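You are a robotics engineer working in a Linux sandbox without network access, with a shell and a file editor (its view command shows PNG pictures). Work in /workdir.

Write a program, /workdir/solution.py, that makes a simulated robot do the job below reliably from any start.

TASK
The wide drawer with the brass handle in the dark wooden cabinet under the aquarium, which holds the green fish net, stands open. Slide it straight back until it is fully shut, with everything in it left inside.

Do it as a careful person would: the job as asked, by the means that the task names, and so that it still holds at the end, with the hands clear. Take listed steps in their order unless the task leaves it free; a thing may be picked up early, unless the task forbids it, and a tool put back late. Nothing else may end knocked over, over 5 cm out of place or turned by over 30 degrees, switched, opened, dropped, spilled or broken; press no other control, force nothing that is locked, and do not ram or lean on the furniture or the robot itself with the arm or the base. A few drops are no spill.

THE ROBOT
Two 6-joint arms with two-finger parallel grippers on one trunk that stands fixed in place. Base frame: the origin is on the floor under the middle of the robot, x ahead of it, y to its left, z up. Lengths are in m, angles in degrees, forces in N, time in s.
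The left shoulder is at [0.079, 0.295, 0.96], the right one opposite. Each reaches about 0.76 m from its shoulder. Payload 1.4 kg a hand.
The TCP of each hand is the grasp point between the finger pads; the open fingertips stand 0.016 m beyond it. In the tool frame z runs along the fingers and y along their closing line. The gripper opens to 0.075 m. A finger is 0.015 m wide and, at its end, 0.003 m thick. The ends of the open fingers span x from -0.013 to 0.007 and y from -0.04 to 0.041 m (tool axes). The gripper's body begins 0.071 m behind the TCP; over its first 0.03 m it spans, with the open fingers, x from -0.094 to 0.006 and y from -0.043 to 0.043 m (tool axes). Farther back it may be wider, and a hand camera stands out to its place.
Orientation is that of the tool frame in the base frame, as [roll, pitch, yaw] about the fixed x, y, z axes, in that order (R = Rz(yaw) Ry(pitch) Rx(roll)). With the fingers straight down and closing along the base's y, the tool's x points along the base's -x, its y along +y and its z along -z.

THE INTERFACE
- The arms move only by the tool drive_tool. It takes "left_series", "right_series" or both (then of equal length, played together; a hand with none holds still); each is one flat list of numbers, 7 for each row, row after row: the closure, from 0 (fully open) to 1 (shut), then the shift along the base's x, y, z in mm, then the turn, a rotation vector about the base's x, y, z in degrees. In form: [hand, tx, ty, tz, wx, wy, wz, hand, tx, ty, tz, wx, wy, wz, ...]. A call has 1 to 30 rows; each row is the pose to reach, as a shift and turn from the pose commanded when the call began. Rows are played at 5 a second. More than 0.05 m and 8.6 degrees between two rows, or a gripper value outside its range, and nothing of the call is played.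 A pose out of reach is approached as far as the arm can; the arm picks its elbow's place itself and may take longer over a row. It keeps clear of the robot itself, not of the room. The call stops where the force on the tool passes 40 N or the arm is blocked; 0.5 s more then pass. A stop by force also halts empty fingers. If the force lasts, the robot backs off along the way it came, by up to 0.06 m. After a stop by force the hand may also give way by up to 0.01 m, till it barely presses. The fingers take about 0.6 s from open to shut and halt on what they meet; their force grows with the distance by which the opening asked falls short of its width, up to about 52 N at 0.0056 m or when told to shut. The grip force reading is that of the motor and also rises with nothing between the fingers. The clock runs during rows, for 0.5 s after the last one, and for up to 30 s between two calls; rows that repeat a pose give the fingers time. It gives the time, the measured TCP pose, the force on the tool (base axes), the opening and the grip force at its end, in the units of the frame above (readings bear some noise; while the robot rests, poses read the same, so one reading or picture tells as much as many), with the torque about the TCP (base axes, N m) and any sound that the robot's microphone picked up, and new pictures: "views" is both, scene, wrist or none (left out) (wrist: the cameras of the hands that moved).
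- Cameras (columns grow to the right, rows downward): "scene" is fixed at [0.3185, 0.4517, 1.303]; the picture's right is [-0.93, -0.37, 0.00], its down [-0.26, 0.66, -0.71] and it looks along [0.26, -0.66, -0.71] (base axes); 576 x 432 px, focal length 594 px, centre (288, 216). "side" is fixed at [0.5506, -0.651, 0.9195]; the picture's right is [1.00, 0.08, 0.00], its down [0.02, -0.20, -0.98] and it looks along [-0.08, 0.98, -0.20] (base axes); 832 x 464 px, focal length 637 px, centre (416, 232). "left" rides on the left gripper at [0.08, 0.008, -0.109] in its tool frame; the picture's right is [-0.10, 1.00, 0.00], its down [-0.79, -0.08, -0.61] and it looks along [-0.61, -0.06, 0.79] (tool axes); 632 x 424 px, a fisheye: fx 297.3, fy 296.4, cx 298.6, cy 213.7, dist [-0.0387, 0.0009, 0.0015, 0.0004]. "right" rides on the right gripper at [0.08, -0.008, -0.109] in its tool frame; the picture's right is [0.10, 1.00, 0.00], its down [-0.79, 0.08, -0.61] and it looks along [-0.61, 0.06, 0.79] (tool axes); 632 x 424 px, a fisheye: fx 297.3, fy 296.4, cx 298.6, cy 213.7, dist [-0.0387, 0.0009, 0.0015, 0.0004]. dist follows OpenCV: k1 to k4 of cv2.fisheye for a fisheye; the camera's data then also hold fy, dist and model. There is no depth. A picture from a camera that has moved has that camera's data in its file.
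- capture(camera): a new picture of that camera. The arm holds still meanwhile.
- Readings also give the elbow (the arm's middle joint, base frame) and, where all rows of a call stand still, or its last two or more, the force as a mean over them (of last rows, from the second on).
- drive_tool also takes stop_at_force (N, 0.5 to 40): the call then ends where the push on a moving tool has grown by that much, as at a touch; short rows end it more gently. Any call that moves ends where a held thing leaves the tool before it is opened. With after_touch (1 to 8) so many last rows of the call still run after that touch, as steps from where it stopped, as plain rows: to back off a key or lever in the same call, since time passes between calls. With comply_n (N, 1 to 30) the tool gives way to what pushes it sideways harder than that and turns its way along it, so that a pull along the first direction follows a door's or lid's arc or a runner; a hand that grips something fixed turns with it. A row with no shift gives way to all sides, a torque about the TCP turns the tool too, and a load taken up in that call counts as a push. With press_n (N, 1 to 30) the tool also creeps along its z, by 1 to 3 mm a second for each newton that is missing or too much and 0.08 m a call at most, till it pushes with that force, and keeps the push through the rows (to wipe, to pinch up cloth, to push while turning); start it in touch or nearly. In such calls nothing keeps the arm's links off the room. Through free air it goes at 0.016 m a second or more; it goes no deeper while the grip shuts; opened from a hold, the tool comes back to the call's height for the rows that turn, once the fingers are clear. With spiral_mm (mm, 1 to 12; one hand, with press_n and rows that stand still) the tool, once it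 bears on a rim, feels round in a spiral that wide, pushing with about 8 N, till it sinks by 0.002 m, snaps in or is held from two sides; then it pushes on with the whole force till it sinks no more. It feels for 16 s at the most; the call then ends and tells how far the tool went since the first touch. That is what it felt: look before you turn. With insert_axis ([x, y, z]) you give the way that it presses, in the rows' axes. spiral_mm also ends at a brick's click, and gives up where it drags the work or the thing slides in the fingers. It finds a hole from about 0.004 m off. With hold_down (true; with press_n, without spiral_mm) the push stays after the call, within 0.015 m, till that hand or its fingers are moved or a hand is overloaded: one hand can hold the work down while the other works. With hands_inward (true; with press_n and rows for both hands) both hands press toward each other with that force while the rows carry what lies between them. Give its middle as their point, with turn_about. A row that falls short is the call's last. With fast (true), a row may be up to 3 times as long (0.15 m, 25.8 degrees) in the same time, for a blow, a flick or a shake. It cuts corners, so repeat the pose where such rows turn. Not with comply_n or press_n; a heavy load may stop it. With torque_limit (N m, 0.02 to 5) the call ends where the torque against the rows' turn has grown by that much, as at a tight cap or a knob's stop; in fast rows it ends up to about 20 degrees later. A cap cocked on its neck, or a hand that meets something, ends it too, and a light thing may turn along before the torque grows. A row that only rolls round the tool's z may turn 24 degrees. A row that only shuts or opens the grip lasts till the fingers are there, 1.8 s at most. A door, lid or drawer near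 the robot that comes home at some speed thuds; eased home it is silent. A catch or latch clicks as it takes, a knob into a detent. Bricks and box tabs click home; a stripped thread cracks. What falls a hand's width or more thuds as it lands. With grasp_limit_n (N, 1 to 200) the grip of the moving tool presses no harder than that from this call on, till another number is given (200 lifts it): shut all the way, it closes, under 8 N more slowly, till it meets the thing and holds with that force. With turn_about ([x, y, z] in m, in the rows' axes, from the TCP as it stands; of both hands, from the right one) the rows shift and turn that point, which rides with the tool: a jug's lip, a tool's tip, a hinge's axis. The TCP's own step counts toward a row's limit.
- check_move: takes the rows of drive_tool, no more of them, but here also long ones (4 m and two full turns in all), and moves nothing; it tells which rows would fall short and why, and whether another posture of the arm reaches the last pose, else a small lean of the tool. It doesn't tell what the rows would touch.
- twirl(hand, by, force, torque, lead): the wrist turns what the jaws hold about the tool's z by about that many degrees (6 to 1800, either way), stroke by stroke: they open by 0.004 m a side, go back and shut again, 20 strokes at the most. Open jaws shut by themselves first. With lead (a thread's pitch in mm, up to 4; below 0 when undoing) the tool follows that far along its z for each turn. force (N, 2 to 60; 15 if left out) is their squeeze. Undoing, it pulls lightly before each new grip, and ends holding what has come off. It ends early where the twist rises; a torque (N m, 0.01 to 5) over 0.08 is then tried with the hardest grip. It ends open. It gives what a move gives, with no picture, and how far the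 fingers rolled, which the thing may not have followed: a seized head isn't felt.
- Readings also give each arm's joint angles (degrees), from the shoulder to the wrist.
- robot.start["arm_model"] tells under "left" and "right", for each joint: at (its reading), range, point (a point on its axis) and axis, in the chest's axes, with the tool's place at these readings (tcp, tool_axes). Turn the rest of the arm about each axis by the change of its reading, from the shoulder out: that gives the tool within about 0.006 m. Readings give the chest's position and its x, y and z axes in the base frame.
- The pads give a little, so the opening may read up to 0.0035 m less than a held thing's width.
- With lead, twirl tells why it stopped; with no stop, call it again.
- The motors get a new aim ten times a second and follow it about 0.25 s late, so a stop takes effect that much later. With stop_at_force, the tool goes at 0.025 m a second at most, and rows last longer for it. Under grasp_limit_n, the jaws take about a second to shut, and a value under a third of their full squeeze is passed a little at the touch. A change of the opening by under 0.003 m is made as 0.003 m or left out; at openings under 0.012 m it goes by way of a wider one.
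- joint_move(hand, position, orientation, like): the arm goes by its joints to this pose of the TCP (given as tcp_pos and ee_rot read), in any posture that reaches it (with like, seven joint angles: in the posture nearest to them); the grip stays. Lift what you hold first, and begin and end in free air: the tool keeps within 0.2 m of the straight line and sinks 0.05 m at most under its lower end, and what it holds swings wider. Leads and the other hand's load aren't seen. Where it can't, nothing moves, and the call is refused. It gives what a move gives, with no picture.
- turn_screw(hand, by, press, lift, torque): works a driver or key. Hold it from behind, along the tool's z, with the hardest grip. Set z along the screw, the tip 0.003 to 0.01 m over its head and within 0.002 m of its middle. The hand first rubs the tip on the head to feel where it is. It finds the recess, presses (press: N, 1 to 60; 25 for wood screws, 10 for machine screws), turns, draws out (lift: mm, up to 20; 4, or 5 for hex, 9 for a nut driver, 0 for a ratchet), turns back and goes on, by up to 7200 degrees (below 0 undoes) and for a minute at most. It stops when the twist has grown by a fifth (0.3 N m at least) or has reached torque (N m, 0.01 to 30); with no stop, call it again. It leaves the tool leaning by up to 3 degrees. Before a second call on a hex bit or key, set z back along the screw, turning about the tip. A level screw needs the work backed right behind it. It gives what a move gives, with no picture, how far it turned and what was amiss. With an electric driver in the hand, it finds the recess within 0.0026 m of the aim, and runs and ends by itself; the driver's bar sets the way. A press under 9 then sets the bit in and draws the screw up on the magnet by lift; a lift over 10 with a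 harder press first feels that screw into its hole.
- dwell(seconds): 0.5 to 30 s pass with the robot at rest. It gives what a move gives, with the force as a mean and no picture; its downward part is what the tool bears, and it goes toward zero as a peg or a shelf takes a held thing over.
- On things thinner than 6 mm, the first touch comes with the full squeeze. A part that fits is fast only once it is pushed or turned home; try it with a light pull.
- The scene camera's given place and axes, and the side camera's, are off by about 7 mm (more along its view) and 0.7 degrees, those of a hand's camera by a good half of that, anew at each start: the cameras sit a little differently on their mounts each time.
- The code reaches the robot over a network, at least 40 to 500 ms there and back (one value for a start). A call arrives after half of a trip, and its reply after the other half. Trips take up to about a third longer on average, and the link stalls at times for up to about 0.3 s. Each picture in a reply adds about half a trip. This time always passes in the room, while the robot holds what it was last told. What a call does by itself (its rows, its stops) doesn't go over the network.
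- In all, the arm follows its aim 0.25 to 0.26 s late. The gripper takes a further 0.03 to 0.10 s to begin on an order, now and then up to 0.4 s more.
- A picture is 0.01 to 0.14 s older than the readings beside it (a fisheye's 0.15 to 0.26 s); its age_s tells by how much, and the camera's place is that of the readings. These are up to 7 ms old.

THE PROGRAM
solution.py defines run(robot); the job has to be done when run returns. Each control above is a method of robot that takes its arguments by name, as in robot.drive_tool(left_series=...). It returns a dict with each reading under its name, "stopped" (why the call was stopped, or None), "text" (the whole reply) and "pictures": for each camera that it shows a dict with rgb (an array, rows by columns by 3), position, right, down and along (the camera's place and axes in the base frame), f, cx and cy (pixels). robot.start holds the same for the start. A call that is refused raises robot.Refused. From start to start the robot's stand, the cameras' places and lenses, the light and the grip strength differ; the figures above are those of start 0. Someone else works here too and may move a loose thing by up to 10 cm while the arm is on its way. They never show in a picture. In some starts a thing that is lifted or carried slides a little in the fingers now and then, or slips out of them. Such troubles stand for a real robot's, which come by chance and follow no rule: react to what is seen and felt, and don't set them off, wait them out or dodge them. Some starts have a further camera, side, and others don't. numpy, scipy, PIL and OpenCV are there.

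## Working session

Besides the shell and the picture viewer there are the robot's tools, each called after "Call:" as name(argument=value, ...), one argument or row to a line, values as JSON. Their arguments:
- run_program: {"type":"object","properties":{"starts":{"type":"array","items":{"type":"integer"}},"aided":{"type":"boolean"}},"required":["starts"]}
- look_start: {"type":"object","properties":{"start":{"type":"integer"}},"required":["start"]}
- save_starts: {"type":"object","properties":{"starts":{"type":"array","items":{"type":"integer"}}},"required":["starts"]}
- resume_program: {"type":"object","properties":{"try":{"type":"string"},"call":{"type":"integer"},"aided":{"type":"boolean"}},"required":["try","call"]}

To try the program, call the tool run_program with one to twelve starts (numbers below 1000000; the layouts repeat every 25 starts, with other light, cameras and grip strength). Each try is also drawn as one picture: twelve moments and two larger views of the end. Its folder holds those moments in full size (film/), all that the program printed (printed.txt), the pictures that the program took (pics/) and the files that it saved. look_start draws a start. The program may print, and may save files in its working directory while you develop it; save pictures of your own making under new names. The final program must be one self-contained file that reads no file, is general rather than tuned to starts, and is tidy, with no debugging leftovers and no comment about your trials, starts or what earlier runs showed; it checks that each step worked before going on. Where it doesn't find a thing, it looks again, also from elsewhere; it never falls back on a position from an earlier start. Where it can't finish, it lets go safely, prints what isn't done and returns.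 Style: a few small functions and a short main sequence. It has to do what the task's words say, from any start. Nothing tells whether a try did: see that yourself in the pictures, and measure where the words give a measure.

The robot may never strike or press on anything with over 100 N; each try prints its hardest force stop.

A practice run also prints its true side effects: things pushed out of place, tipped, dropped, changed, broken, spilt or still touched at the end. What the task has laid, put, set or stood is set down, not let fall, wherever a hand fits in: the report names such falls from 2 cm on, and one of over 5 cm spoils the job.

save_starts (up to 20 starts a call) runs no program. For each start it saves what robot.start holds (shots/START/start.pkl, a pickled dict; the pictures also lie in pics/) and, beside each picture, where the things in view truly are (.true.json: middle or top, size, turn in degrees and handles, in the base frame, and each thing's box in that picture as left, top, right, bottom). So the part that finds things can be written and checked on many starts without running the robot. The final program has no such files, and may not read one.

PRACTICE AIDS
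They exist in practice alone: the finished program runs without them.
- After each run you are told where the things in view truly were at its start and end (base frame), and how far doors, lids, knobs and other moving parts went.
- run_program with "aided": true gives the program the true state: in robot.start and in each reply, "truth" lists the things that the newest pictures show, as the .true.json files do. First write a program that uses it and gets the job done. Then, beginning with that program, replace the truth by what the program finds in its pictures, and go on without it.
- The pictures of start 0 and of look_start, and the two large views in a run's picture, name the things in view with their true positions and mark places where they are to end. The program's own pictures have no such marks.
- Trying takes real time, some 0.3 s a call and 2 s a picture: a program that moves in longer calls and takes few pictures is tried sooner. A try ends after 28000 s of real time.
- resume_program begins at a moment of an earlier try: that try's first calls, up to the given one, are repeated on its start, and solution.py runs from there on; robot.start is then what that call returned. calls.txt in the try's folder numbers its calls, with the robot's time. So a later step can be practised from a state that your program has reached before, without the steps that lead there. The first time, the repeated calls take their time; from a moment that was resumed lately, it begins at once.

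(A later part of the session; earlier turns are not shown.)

Call:
run_program(
  starts=[18,4],
  aided=true,
)

```text
start 18: the program ran to its end; ended at 26 s after 15 calls; force stops 0; side effects: none; picture: runs/006_start18/film.png
truly, at the start (base frame, m): cabinet drawer middle [0.673, 0.046, 0.619], slid to 0.15 (shut 0.0, open 0.25); brass bail handle middle [0.546, 0.05, 0.682], turned to -0.0 degrees (shut 0.0, open 80.0); algae scrubber middle [0.63, 0.07, 0.584], turned -90.0 degrees; new filter cartridge middle [0.71, 0.255, 0.585], turned -90.0 degrees
truly, at the end (base frame, m): cabinet drawer middle [0.823, 0.046, 0.619], slid to -0.0 (shut 0.0, open 0.25); brass bail handle middle [0.696, 0.05, 0.682], turned to -0.0 degrees (shut 0.0, open 80.0); new filter cartridge middle [0.861, 0.255, 0.585], turned -90.0 degrees; new filter cartridge middle [0.861, 0.32, 0.585], turned -90.0 degrees; left cabinet door middle [0.718, 0.215, 0.339], turned to 0.0 degrees (shut 0.0, open 105.0); right cabinet door middle [0.718, -0.122, 0.339], turned to 0.0 degrees (shut 0.0, open 105.0)
truly, parts that move: cabinet drawer slides from 0 (shut) to 250 (open) mm: 150 at the start, 0 to 150 on the way, -0 at the end; brass bail handle turns from 0 (shut) to 80 (open) degrees: -0 at the start, -0 to -0 on the way, -0 at the end; left cabinet door turns from 0 (shut) to 105 (open) degrees: 0 at the start, 0 to 0 on the way, 0 at the end; right cabinet door turns from 0 (shut) to 105 (open) degrees: 0 at the start, 0 to 0 on the way, 0 at the end
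5.2 [0.4807, 0.1703, 0.6756] 62.7 [-1.7, -0.3, 4.5] [0.15]  
11.2 [0.6611, 0.1699, 0.6654] 82.6 [-9.6, 0.7, 6.2] [0.027]  
12.5 [0.6631, 0.1699, 0.6656] 82.5 [-11.1, 1.4, 7.4] [0.0248]  
13.8 [0.6665, 0.1696, 0.6658] 82.5 [-8.1, 0.9, 5.3] [0.0216]  
15.1 [0.6702, 0.1697, 0.6658] 82.4 [-9.3, 1.0, 7.2] [0.018]  
16.4 [0.6742, 0.1697, 0.666] 82.4 [-6.4, 0.7, 5.0] [0.014]  
17.7 [0.6802, 0.169, 0.6693] 82.9 [-4.4, 1.3, 2.2] [0.0031]  
19.2 [0.6868, 0.1687, 0.6773] 84.1 [-4.4, 1.1, 4.3] [0.0]  thud
20.5 [0.6878, 0.1692, 0.6778] 84.3 [-11.0, 2.0, 7.7] [-0.0]  
21.8 [0.6879, 0.1685, 0.6754] 84.4 [-19.0, 2.8, 11.6] [-0.0]  
23.1 [0.6878, 0.168, 0.6743] 84.5 [-22.5, 3.2, 12.3] [-0.0]  
24.4 [0.6878, 0.1677, 0.6727] 84.6 [-26.9, 3.6, 14.0] [-0.0]  
26.0 [0.6349, 0.1745, 0.6633] 82.8 [4.0, 0.0, -5.4] [-0.0]

start 4: the program ran to its end; ended at 29 s after 16 calls; force stops 0; side effects: none; picture: runs/006_start4/film.png
truly, at the start (base frame, m): cabinet drawer middle [0.623, -0.004, 0.619], slid to 0.15 (shut 0.0, open 0.25); brass bail handle middle [0.496, 0.0, 0.682], turned to -0.0 degrees (shut 0.0, open 80.0); algae scrubber middle [0.58, 0.019, 0.584], turned -90.0 degrees; fish net middle [0.69, -0.094, 0.587], turned -90.0 degrees; new filter cartridge middle [0.66, 0.205, 0.585], turned -90.0 degrees; new filter cartridge middle [0.66, 0.27, 0.585], turned -90.0 degrees
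truly, at the end (base frame, m): cabinet drawer middle [0.773, -0.004, 0.619], slid to -0.0 (shut 0.0, open 0.25); brass bail handle middle [0.646, 0.0, 0.682], turned to -0.0 degrees (shut 0.0, open 80.0); new filter cartridge middle [0.81, 0.205, 0.585], turned -90.0 degrees; new filter cartridge middle [0.81, 0.27, 0.585], turned -90.0 degrees; left cabinet door middle [0.668, 0.165, 0.339], turned to 0.0 degrees (shut 0.0, open 105.0); fish net middle [0.84, -0.094, 0.587], turned -90.0 degrees; right cabinet door middle [0.668, -0.172, 0.339], turned to 0.0 degrees (shut 0.0, open 105.0)
truly, parts that move: cabinet drawer slides from 0 (shut) to 250 (open) mm: 150 at the start, -0 to 150 on the way, -0 at the end; brass bail handle turns from 0 (shut) to 80 (open) degrees: -0 at the start, -0 to -0 on the way, -0 at the end; left cabinet door turns from 0 (shut) to 105 (open) degrees: 0 at the start, 0 to 0 on the way, 0 at the end; right cabinet door turns from 0 (shut) to 105 (open) degrees: 0 at the start, 0 to 0 on the way, 0 at the end
5.3 [0.4298, 0.1217, 0.6751] 62.7 [0.3, 0.4, 5.6] [0.15]  
11.5 [0.6088, 0.121, 0.6647] 82.3 [-7.9, 1.3, 6.6] [0.0278]  
12.9 [0.6105, 0.1212, 0.665] 82.2 [-8.5, 1.4, 5.6] [0.0264]  
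14.3 [0.6146, 0.1208, 0.6651] 82.3 [-9.6, 2.5, 6.2] [0.022]  
15.7 [0.6183, 0.1213, 0.665] 82.5 [-8.7, 1.2, 5.6] [0.0183]  
17.1 [0.6228, 0.1211, 0.6649] 82.4 [-6.9, 2.1, 4.2] [0.0138]  
18.5 [0.6256, 0.121, 0.6655] 82.4 [-4.5, 0.2, 1.7] [0.0111]  
19.9 [0.6295, 0.1207, 0.6659] 82.5 [-5.4, 0.8, 3.2] [0.007]  
21.3 [0.635, 0.1192, 0.6705] 83.3 [-3.8, 0.8, 3.0] [0.0014]  
22.8 [0.636, 0.1192, 0.6706] 83.3 [-7.9, 2.7, 5.5] [0.0003]  
24.3 [0.6364, 0.1193, 0.6703] 83.4 [-13.1, 4.2, 9.1] [-0.0]  
25.7 [0.6367, 0.1193, 0.6698] 83.5 [-18.5, 3.7, 10.1] [-0.0]  
27.2 [0.637, 0.1191, 0.6685] 83.6 [-27.4, 5.1, 16.7] [-0.0]  
29.1 [0.5889, 0.123, 0.6621] 82.9 [2.4, -0.4, -4.2] [-0.0]
```

```bash
cd /workdir; python -c "
from PIL import Image
import glob,numpy as np
S=(1,2,5,10,14,16,18)
M=Image.new('RGB',(2000,7*220))
for i,s in enumerate(S):
  for c,k in (('left',0),('right',1)):
    fs=sorted(glob.glob(f'runs/005_start{s}/pics/*{c}.png'))
    for j,f in enumerate((fs[1],fs[-1])):
        im=Image.open(f).crop((60,20,560,240)); M.paste(im,((j*2+k)*500,i*220))
M.save('pics/a.png')"
```

```text
(no output)
```

View /workdir/pics/a.png

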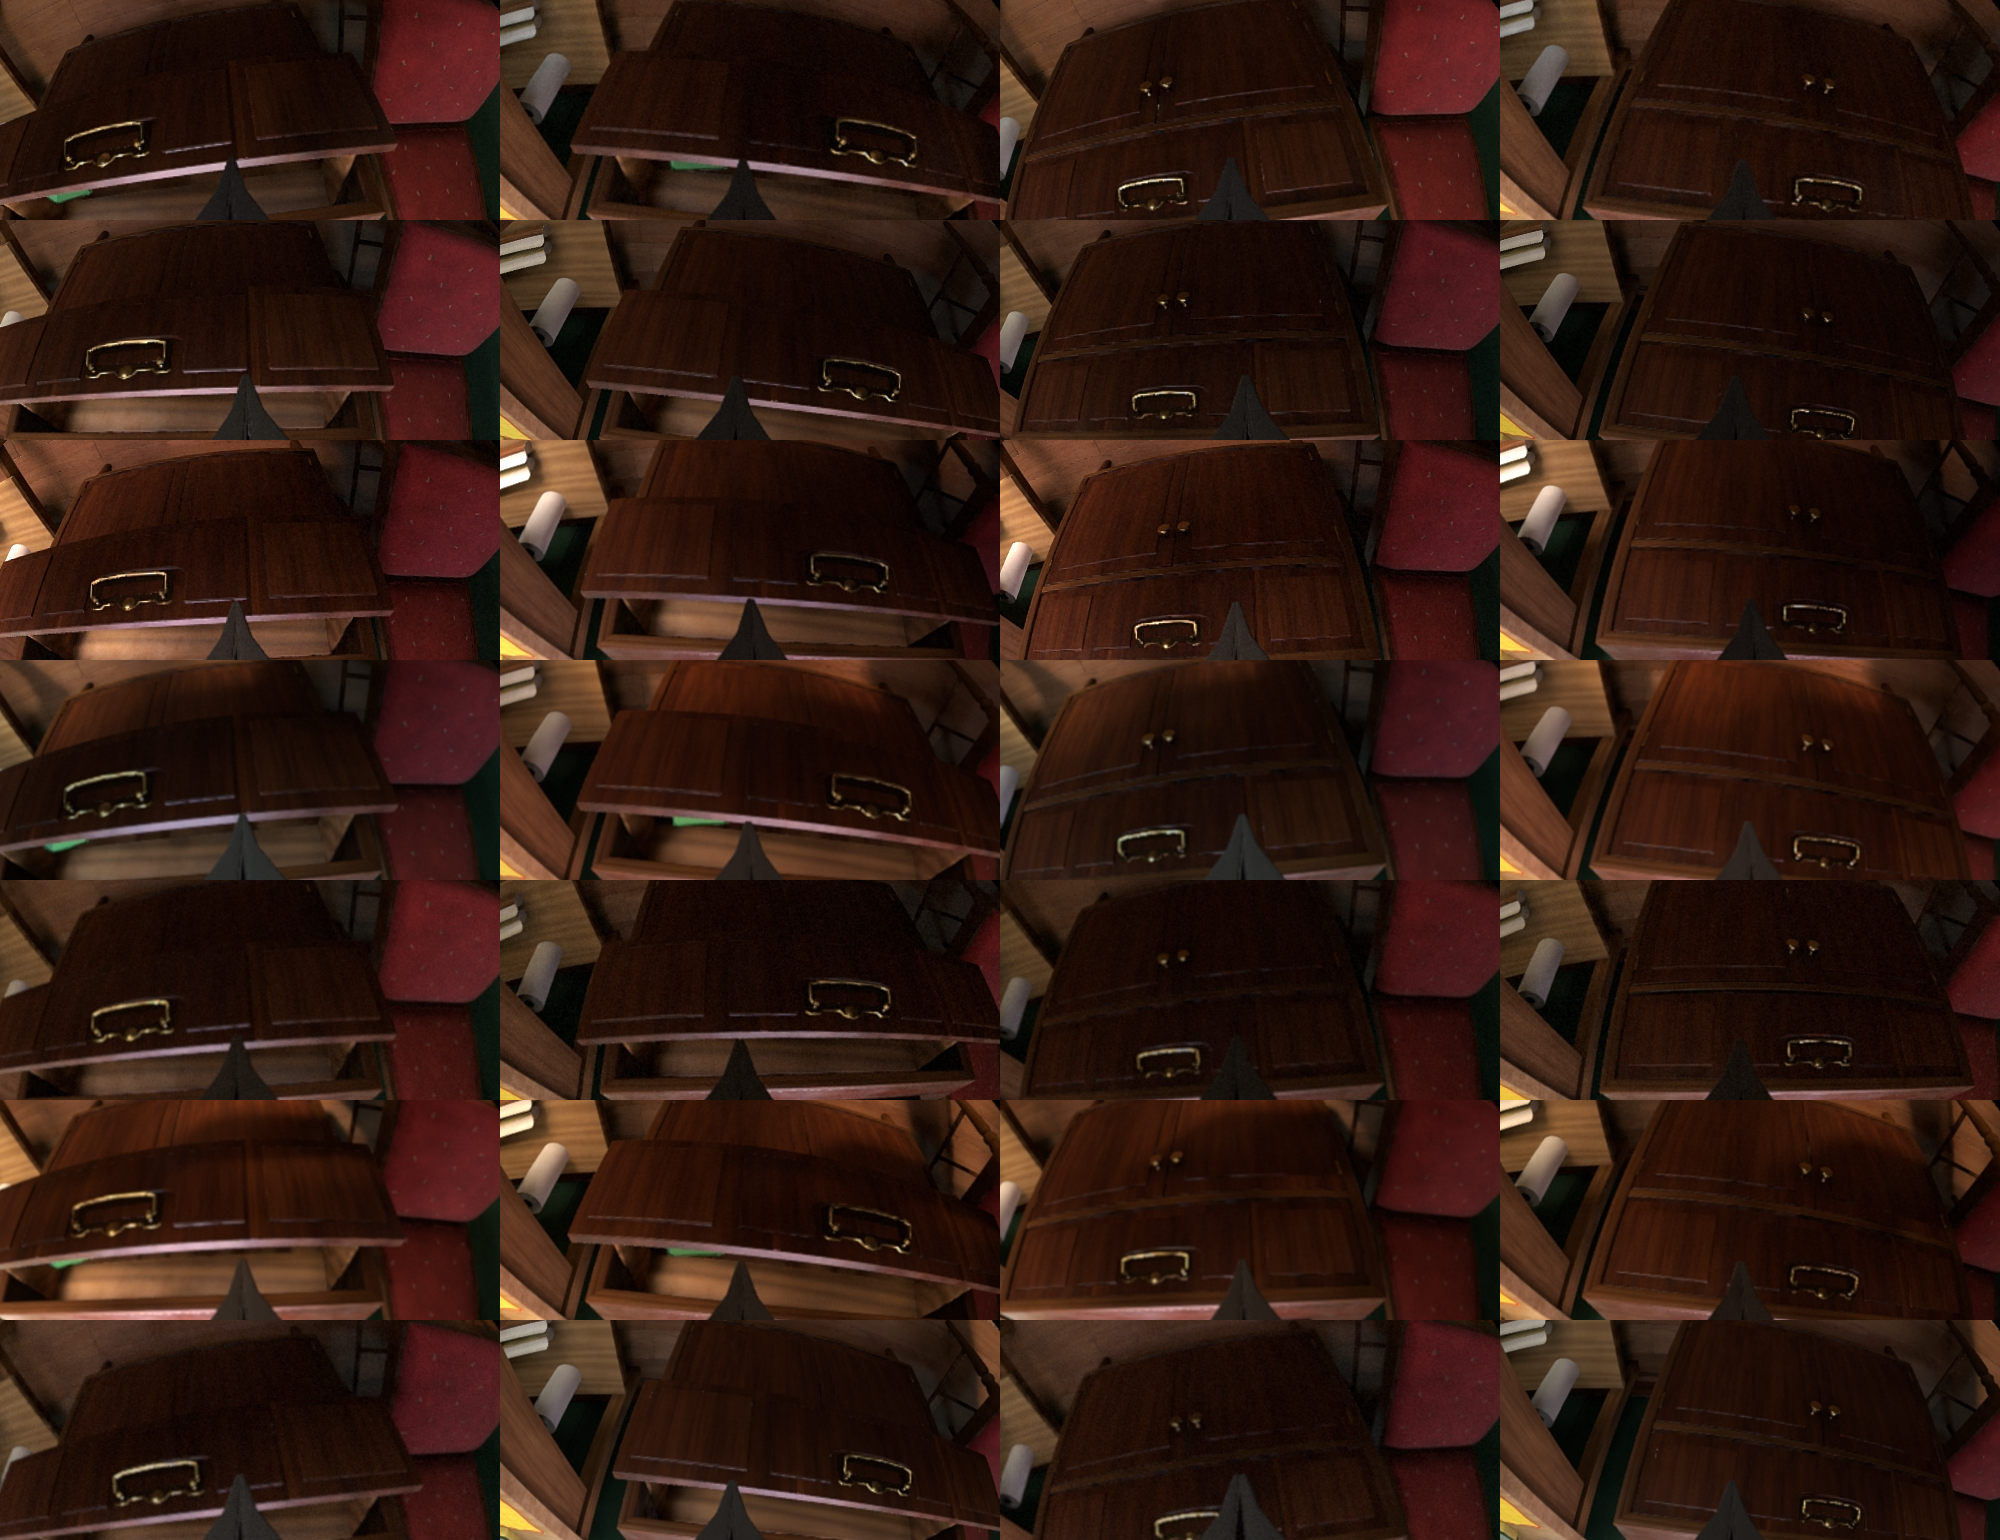

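```bash
cd /workdir; cat > vis.py <<'E'
import cv2,json,glob,numpy as np
from PIL import Image
def load(f):
    c=json.load(open(f.replace('.png','.json'))); c={k:(np.array(v) if isinstance(v,list) else v) for k,v in c.items()}
    c['rgb']=np.array(Image.open(f).convert('RGB')); return c
def project(pic,P):
    d=(P-pic['position'])@np.array([pic['right'],pic['down'],pic['along']]).T
    r=np.hypot(d[...,0],d[...,1])+1e-9; th=np.arctan2(r,d[...,2])
    s=th*np.polyval([*pic['dist'][::-1],1],th**2)/r
    return (pic['cx']+pic['f']*s*d[...,0]).astype('f'),(pic['cy']+pic['fy']*s*d[...,1]).astype('f')
def flat(pic,img,x,ys,zs):
    Y,Z=np.meshgrid(ys,zs); return cv2.remap(img,*project(pic,np.dstack([np.full_like(Y,x),Y,Z])),cv2.INTER_LINEAR)
def hpos(s): return np.array([[.546,.05,.682],[.496,0,.682],[.546,0,.682]][(s%25)%3 if s%25!=24 else 2])
if __name__=='__main__':
    T=[]
    for s in (1,2,5,10,16):
        h=hpos(s); row=[]
        for c in ('left','right'):
            fs=sorted(glob.glob(f'runs/005_start{s}/pics/*{c}.png'))
            for f,dx in ((fs[2],0),(fs[-2],.15)):
                p=load(f); im=flat(p,p['rgb'],h[0]+dx,h[1]+np.arange(.15,-.15,-.001),np.arange(.78,.38,-.001))
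                im=(255*(im/255.)**.6).astype('u1'); cv2.drawMarker(im,(150,98),(0,255,0),0,10); row.append(im)
        T.append(np.vstack([np.hstack(row[:2]),np.hstack(row[2:])]))
    Image.fromarray(np.hstack(T[:3])).save('pics/a.png')
E
python vis.py
```

```text
(no output)
```

View /workdir/pics/a.png

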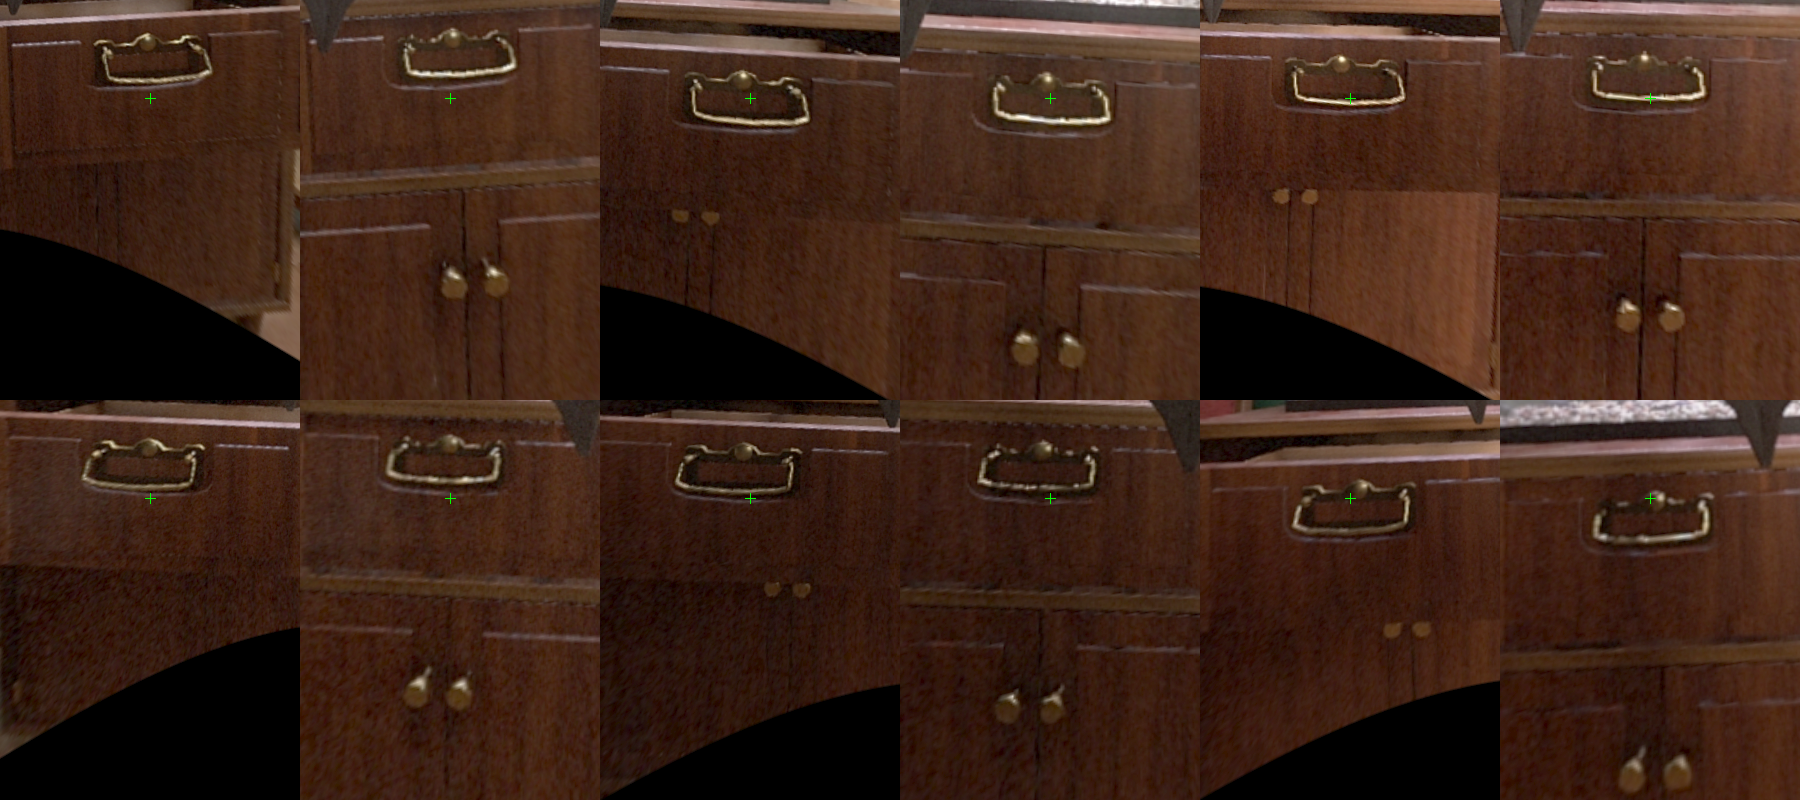

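```bash
cd /workdir; cat > ev.py <<'E'
from vis import *
import time
CELL=.002
YS=np.arange(-.36,.36,CELL); ZS=np.arange(.36,.92,CELL)
def ring():
    y,z=np.meshgrid(np.arange(-.08,.0801,CELL),np.arange(-.04,.0401,CELL))
    d=np.maximum(abs(y)-.054,abs(z)-.019)
    return (np.exp(-(d/.005)**2)*np.where(z>.012,.6,1)).astype('f')
def knobs():
    y,z=np.meshgrid(np.arange(-.06,.0601,CELL),np.arange(-.036,.0361,CELL))
    return np.exp(-(np.hypot(abs(y)-.022,z)/.012)**2).astype('f')
FE={'gb':lambda r,g,b:g-b,'2g':lambda r,g,b:2*g-r-b,'g':lambda r,g,b:g,'mix':lambda r,g,b:g-.3*r-.5*b,'sq':lambda r,g,b:np.sqrt(g)-.3*np.sqrt(r)-.5*np.sqrt(b),'mix2':lambda r,g,b:np.maximum(g-.4*r-.4*b,0)**.5}
def match(p,fe,T):
    img=FE[fe](*np.moveaxis(p['rgb'].astype('f'),2,0)).astype('f'); out=[]
    for x in np.arange(.42,.82,.015):
        F=flat(p,img,x,YS,ZS); S=cv2.matchTemplate(F,T,cv2.TM_CCOEFF_NORMED)
        for k in range(3):
            _,m,_,(u,v)=cv2.minMaxLoc(S); S[max(v-20,0):v+20,max(u-40,0):u+40]=0
            out.append((m,np.array([x,YS[u+T.shape[1]//2],ZS[v+T.shape[0]//2]])))
    return sorted(out,key=lambda o:-o[0])
def ang(p,a,b):
    a=a-p['position'];b=b-p['position'];return np.degrees(np.arccos(min(1,a@b/np.linalg.norm(a)/np.linalg.norm(b))))
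if __name__=='__main__':
  for fe in FE:
    R=[]
    for s in (1,2,3,4,5,8,10,14,16,18):
        for c in ('left','right'):
            fs=sorted(glob.glob(f'runs/005_start{s}/pics/*{c}.png'))
            for f,dx in ((fs[1],0),(fs[2],0),(fs[-2],.15),(fs[-1],.15)):
                p=load(f);h=hpos(s)+[dx,0,0];o=match(p,fe,ring())
                t=[a for a in o if ang(p,a[1],h)<8]; n=[a for a in o if ang(p,a[1],h)>=12]
                R.append((t[0][0] if t else 0,n[0][0],*(t[0][1]-h if t else [0,0,0])))
    R=np.array(R); print(fe,'true',np.round(np.percentile(R[:,0],[0,5,50]),2),'false',np.round(np.percentile(R[:,1],[50,95,100]),2),'wrong',(R[:,0]<R[:,1]).sum(),np.round(R[:,2:].mean(0),3),np.round(R[:,2:].std(0),3))
E
time python ev.py
```

```text
gb true [0.51 0.53 0.63] false [0.53 0.63 0.66] wrong 5 [ 0.088  0.02  -0.045] [0.096 0.089 0.074]
2g true [0.52 0.58 0.72] false [0.48 0.66 0.67] wrong 4 [0.019 0.004 0.002] [0.047 0.044 0.052]
g true [0.   0.45 0.6 ] false [0.52 0.64 0.68] wrong 23 [ 0.078  0.008 -0.042] [0.102 0.093 0.086]
mix true [0.53 0.55 0.67] false [0.51 0.61 1.  ] wrong 6 [ 0.065  0.018 -0.034] [0.098 0.09  0.086]
sq true [0.48 0.53 0.7 ] false [0.49 0.59 1.  ] wrong 5 [ 0.037  0.009 -0.014] [0.072 0.064 0.068]
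mix2 true [0.52 0.57 0.75] false [1. 1. 1.] wrong 41 [ 0.052  0.013 -0.04 ] [0.08  0.071 0.083]
real	1m47.785s
user	1m22.476s
sys	0m31.878s
```

```bash
cd /workdir; cat > ev2.py <<'E'
from vis import *
def brass(rgb):
    img=cv2.GaussianBlur(rgb,(0,0),.8).astype('f'); wood=cv2.medianBlur(rgb,31).astype('f')
    r,g,b=np.moveaxis(img-wood,2,0); wr,wg,wb=np.moveaxis(wood,2,0)
    gain=np.minimum(np.minimum(g,r*1.5),2.5*(g-.75*b)) 
    gain=np.minimum(gain,3*(g-.55*r))
    gain=gain/(wg+12)
    return np.clip(gain,0,1.5)/1.5*(wr>wg)
if __name__=='__main__':
    rows=[]
    for s in (1,2,5,10,14,18):
        row=[]
        for c in ('left','right'):
            fs=sorted(glob.glob(f'runs/005_start{s}/pics/*{c}.png'))
            for f in (fs[2],fs[-2]):
                row.append(brass(load(f)['rgb'])[:260,60:560])
        rows.append(np.hstack(row))
    Image.fromarray((np.vstack(rows)*255).astype('u1')).save('pics/a.png')
E
python ev2.py
```

```text
(no output)
```

View /workdir/pics/a.png

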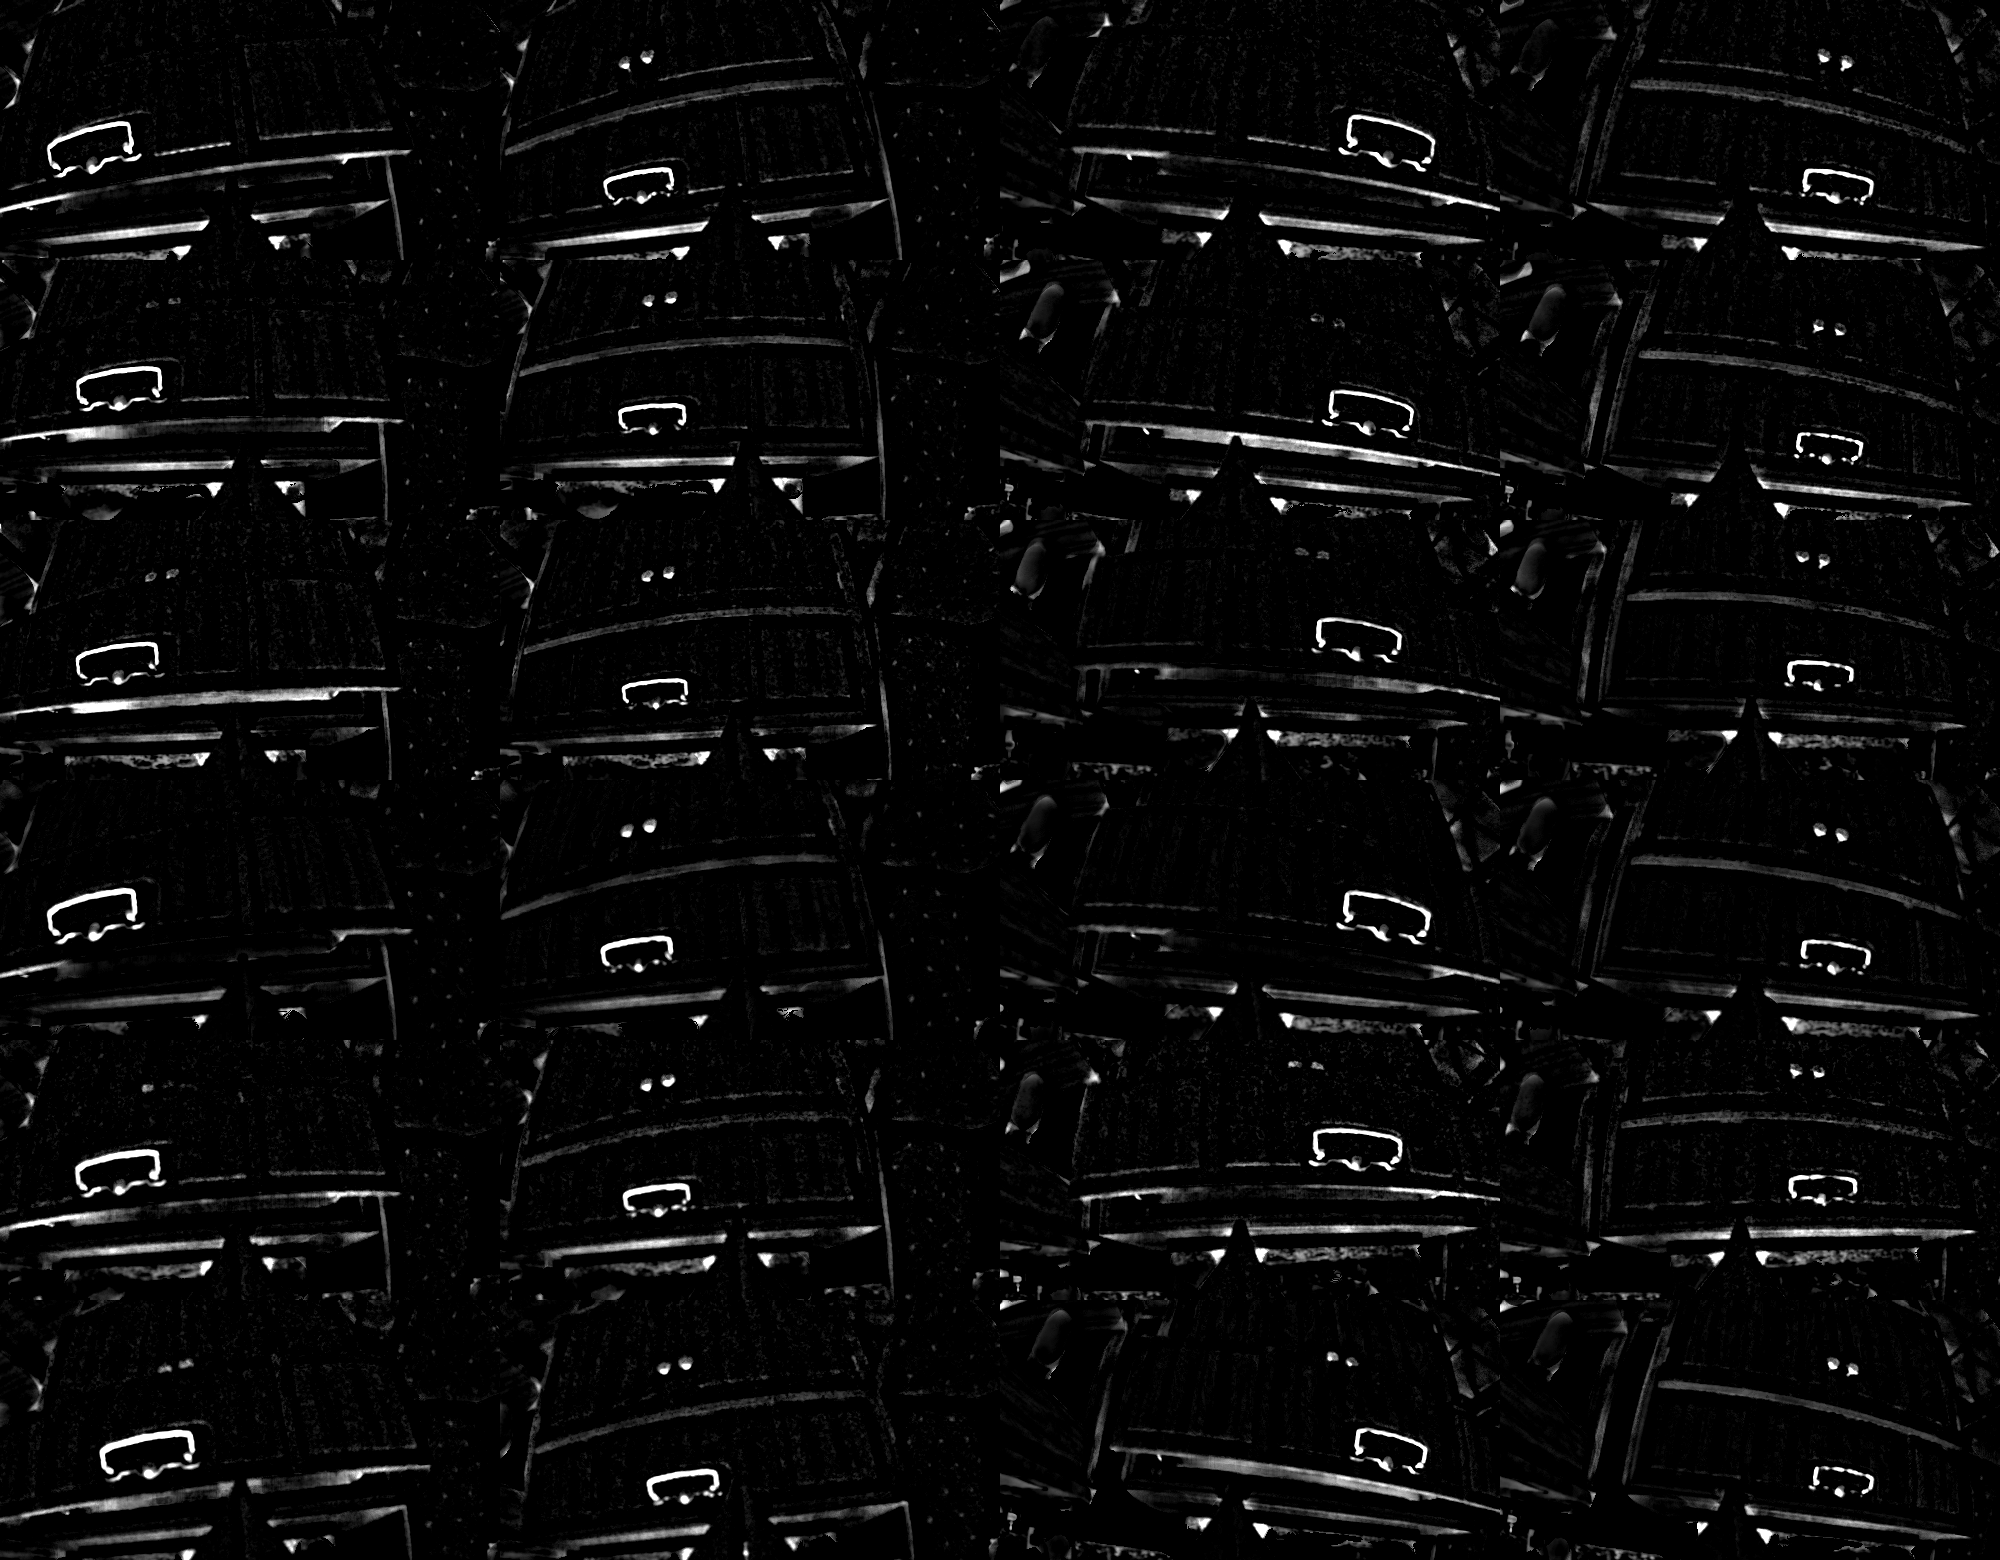

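```bash
cd /workdir; cat > ev3.py <<'E'
from vis import *
import time,sys
CELL=.0025
YS=np.arange(-.36,.36,CELL); ZS=np.arange(.30,.92,CELL)
def brass(rgb):
    wood=cv2.medianBlur(rgb,31).astype('f')
    r,g,b=np.moveaxis(cv2.GaussianBlur(rgb,(0,0),.8)-wood,2,0)
    gain=np.minimum.reduce([g,1.5*r,2.5*g-1.9*b,3*g-1.6*r])/(wood[...,1]+12)
    return np.clip(gain,0,1)*(wood[...,0]>wood[...,1])
def grid(w,h): 
    return np.meshgrid(np.arange(-round(w/CELL),round(w/CELL)+1)*CELL,np.arange(-round(h/CELL),round(h/CELL)+1)*CELL)
def ring():
    y,z=grid(.085,.035)
    d=np.maximum(abs(y)-.054,abs(z)-.019)
    return (np.exp(-(d/.005)**2)*np.where(z>.012,.6,1)).astype('f')
def knobs():
    y,z=grid(.07,.04)
    return np.exp(-(np.hypot(abs(y)-.0215,z)/.012)**2).astype('f')
def match(p,T):
    img=brass(p['rgb']); out=[]
    T=T-T.mean()
    for x in np.arange(.42,.82,.015):
        F=flat(p,img,x,YS,ZS); F=cv2.GaussianBlur(F,(0,0),1)
        S=cv2.matchTemplate(F,T,cv2.TM_CCOEFF_NORMED)*np.clip(cv2.matchTemplate(F,T,cv2.TM_CCORR)/(T**2).sum()/.25,0,1)
        for k in range(3):
            _,m,_,(u,v)=cv2.minMaxLoc(S); S[max(v-20,0):v+20,max(u-40,0):u+40]=0
            out.append((m,np.array([x,YS[u+T.shape[1]//2],ZS[v+T.shape[0]//2]])))
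    return sorted(out,key=lambda o:-o[0])
def ang(p,a,b):
    a=a-p['position'];b=b-p['position'];return np.degrees(np.arccos(min(1,a@b/np.linalg.norm(a)/np.linalg.norm(b))))
def tri(ps,qs):
    A=0;b=0;Ms=[]
    for p,q in zip(ps,qs):
        d=q-p['position'];d/=np.linalg.norm(d);M=np.eye(3)-np.outer(d,d);A=A+M;b=b+M@p['position'];Ms.append(M)
    X=np.linalg.solve(A,b);return X,np.linalg.norm(Ms[0]@(X-ps[0]['position']))*2
if __name__=='__main__':
  np.set_printoptions(precision=3,suppress=True,linewidth=160)
  for name,T,views in (('ring',ring(),((1,0),(2,0),(-2,.15),(-1,.15))),('knobs',knobs(),((-2,.15),(-1,.15)))):
   for i,dx in views:
    R=[];E=[]
    for s in (1,2,3,4,5,8,10,14,16,18):
        ps=[];qs=[];h=hpos(s)+[dx,0,0 if name=='ring' else -.235]
        for c in ('left','right'):
            f=sorted(glob.glob(f'runs/005_start{s}/pics/*{c}.png'))[i]
            p=load(f);o=match(p,T)
            t=[a for a in o if ang(p,a[1],h)<8]; n=[a for a in o if ang(p,a[1],h)>=12]
            R.append((t[0][0] if t else 0,n[0][0],*(t[0][1]-h if t else [0,0,0]))); ps.append(p);qs.append(o[0][1])
        X,g=tri(ps,qs);E.append([*(X-h),g])
    R=np.array(R);E=np.array(E); print(name,i,'true',np.percentile(R[:,0],[0,5,50]),'false',np.percentile(R[:,1],[50,95,100]),'mono',R[:,2:].mean(0),R[:,2:].std(0))
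    print('    stereo',E.mean(0),E.std(0),abs(E).max(0)); print('    dx',E[:,0])
E
time python ev3.py
```

```text
ring 1 true [0.577 0.582 0.682] false [0.599 0.67  0.675] mono [0.01  0.014 0.004] [0.035 0.031 0.048]
    stereo [-0.026  0.013  0.041  0.026] [0.034 0.026 0.042 0.015] [0.095 0.065 0.124 0.053]
    dx [-0.008 -0.015 -0.014 -0.027 -0.     0.002 -0.089 -0.019 -0.095  0.005]
ring 2 true [0.588 0.607 0.777] false [0.632 0.685 0.705] mono [0.015 0.008 0.004] [0.046 0.042 0.048]
    stereo [-0.007  0.     0.017  0.02 ] [0.009 0.006 0.015 0.015] [0.028 0.012 0.04  0.058]
    dx [-0.012 -0.015 -0.015 -0.028  0.002  0.001 -0.005  0.    -0.001 -0.   ]
ring -2 true [0.631 0.662 0.81 ] false [0.614 0.663 0.67 ] mono [ 0.01  -0.     0.011] [0.013 0.009 0.022]
    stereo [-0.011 -0.     0.017  0.027] [0.011 0.005 0.018 0.018] [0.027 0.008 0.045 0.068]
    dx [-0.019 -0.026 -0.023 -0.027 -0.004  0.002 -0.013 -0.003 -0.008  0.007]
ring -1 true [0.621 0.653 0.8  ] false [0.58  0.631 0.634] mono [0.007 0.001 0.012] [0.019 0.009 0.016]
    stereo [-0.006  0.001  0.018  0.024] [0.013 0.006 0.016 0.017] [0.027 0.011 0.044 0.063]
    dx [-0.007 -0.021 -0.014 -0.027  0.003  0.008 -0.011 -0.008 -0.003  0.019]
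knobs -2 true [0.877 0.899 0.929] false [0.721 0.828 0.846] mono [-0.013 -0.007  0.025] [0.019 0.015 0.02 ]
    stereo [-0.019 -0.007  0.029  0.03 ] [0.018 0.01  0.038 0.019] [0.041 0.025 0.082 0.078]
    dx [-0.038 -0.027 -0.041 -0.022 -0.    -0.011 -0.027  0.023 -0.017 -0.026]
knobs -1 true [0.826 0.851 0.895] false [0.738 0.796 0.811] mono [-0.016 -0.004  0.031] [0.02  0.014 0.019]
    stereo [-0.014 -0.005  0.029  0.029] [0.015 0.008 0.036 0.022] [0.037 0.018 0.079 0.082]
    dx [-0.024 -0.026 -0.037 -0.031  0.009 -0.002 -0.02   0.006 -0.014 -0.006]
real	0m16.033s
user	0m15.774s
sys	0m0.412s
```

```bash
cd /workdir; cat > ev4.py <<'E'
from vis import *
from ev3 import brass,tri,ang
from scipy import ndimage
CELL=.0025
YS=np.arange(-.40,.40,CELL); ZS=np.arange(.30,.95,CELL)
HANDLE=dict(brass=[(-.025,-.019,.04,.015),(.025,-.019,.04,.015),(-.054,-.002,.015,.025),(.054,-.002,.015,.025),(0,.02,.10,.02)],
  wood=[(0,-.001,.07,.01),(-.08,-.01,.02,.03),(.08,-.01,.02,.03),(0,-.045,.14,.025)])
KNOBS=dict(brass=[(-.0215,0,.02,.02),(.0215,0,.02,.02)],wood=[(0,0,.005,.02),(-.06,0,.03,.04),(.06,0,.03,.04),(0,-.04,.12,.03),(0,.04,.12,.02)])
def box(F,y,z,w,h):
    m=cv2.blur(F,(round(w/CELL)|1,round(h/CELL)|1))
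    return np.roll(m,(-round(z/CELL),-round(y/CELL)),(0,1))
def match(p,T):
    img=brass(p['rgb']); out=[]
    for x in np.arange(.42,.82,.02):
        F=flat(p,img,x,YS,ZS)
        S=np.min([box(F,*b) for b in T['brass']],0)-1.5*np.max([box(F,*b) for b in T['wood']],0)
        S=cv2.GaussianBlur(S,(0,0),1.)
        for k in range(3):
            _,m,_,(u,v)=cv2.minMaxLoc(S); S[max(v-20,0):v+20,max(u-40,0):u+40]=-1
            out.append((m,np.array([x,YS[u],ZS[v]])))
    return sorted(out,key=lambda o:-o[0])
if __name__=='__main__':
  np.set_printoptions(precision=3,suppress=True,linewidth=160)
  for name,T,views in (('ring',HANDLE,((1,0),(2,0),(-2,.15),(-1,.15))),('knobs',KNOBS,((-2,.15),(-1,.15)))):
   for i,dx in views:
    R=[];E=[]
    for s in (1,2,3,4,5,8,10,14,16,18):
        ps=[];qs=[];h=hpos(s)+[dx,0,0 if name=='ring' else -.235]
        for c in ('left','right'):
            f=sorted(glob.glob(f'runs/005_start{s}/pics/*{c}.png'))[i]
            p=load(f);o=match(p,T)
            t=[a for a in o if ang(p,a[1],h)<8]; n=[a for a in o if ang(p,a[1],h)>=12]
            R.append((t[0][0] if t else 0,n[0][0],*(t[0][1]-h if t else [0,0,0]))); ps.append(p);qs.append(o[0][1])
        X,g=tri(ps,qs);E.append([*(X-h),g])
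    R=np.array(R);E=np.array(E); print(name,i,'true',np.percentile(R[:,0],[0,5,50]),'false',np.percentile(R[:,1],[50,95,100]),'mono',R[:,2:].mean(0),R[:,2:].std(0))
    print('    stereo',E.mean(0),E.std(0),abs(E).max(0)); print('    dx',E[:,0])
E
time python ev4.py
```

```text
ring 1 true [0.17  0.208 0.247] false [0.023 0.04  0.057] mono [ 0.009 -0.001  0.009] [0.015 0.013 0.012]
    stereo [-0.003 -0.     0.018  0.018] [0.006 0.006 0.015 0.012] [0.014 0.011 0.043 0.046]
    dx [-0.005 -0.014 -0.011 -0.003  0.     0.    -0.002 -0.004 -0.     0.008]
ring 2 true [0.171 0.173 0.227] false [0.026 0.062 0.063] mono [ 0.014 -0.     0.007] [0.015 0.016 0.016]
    stereo [-0.005 -0.     0.016  0.019] [0.007 0.007 0.015 0.014] [0.018 0.013 0.039 0.054]
    dx [-0.012 -0.015 -0.018 -0.006  0.     0.002 -0.006  0.003  0.    -0.001]
ring -2 true [0.169 0.171 0.208] false [0.024 0.037 0.044] mono [0.022 0.001 0.006] [0.018 0.014 0.021]
    stereo [-0.008 -0.     0.015  0.026] [0.01  0.005 0.018 0.018] [0.023 0.01  0.043 0.067]
    dx [-0.018 -0.023 -0.013 -0.022  0.007  0.002 -0.014  0.    -0.001 -0.001]
ring -1 true [0.022 0.111 0.227] false [0.028 0.067 0.076] mono [0.015 0.002 0.007] [0.02  0.01  0.018]
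    stereo [0.021 0.025 0.01  0.047] [0.069 0.072 0.019 0.071] [0.226 0.239 0.041 0.253]
    dx [-0.002 -0.019  0.226 -0.022  0.006  0.005 -0.001  0.001 -0.     0.013]
knobs -2 true [0.517 0.601 0.658] false [0.174 0.266 0.266] mono [ 0.043 -0.005 -0.023] [0.023 0.029 0.023]
    stereo [-0.02  -0.007  0.03   0.03 ] [0.018 0.011 0.038 0.019] [0.042 0.025 0.083 0.077]
    dx [-0.039 -0.03  -0.042 -0.026  0.002 -0.016 -0.028  0.021 -0.015 -0.028]
knobs -1 true [0.528 0.535 0.664] false [0.168 0.253 0.345] mono [ 0.048 -0.004 -0.035] [0.017 0.027 0.029]
    stereo [-0.015 -0.005  0.03   0.029] [0.015 0.008 0.036 0.022] [0.036 0.018 0.082 0.082]
    dx [-0.027 -0.028 -0.036 -0.032  0.011 -0.005 -0.02   0.007 -0.015 -0.006]
real	0m14.008s
user	0m13.515s
sys	0m0.700s
```

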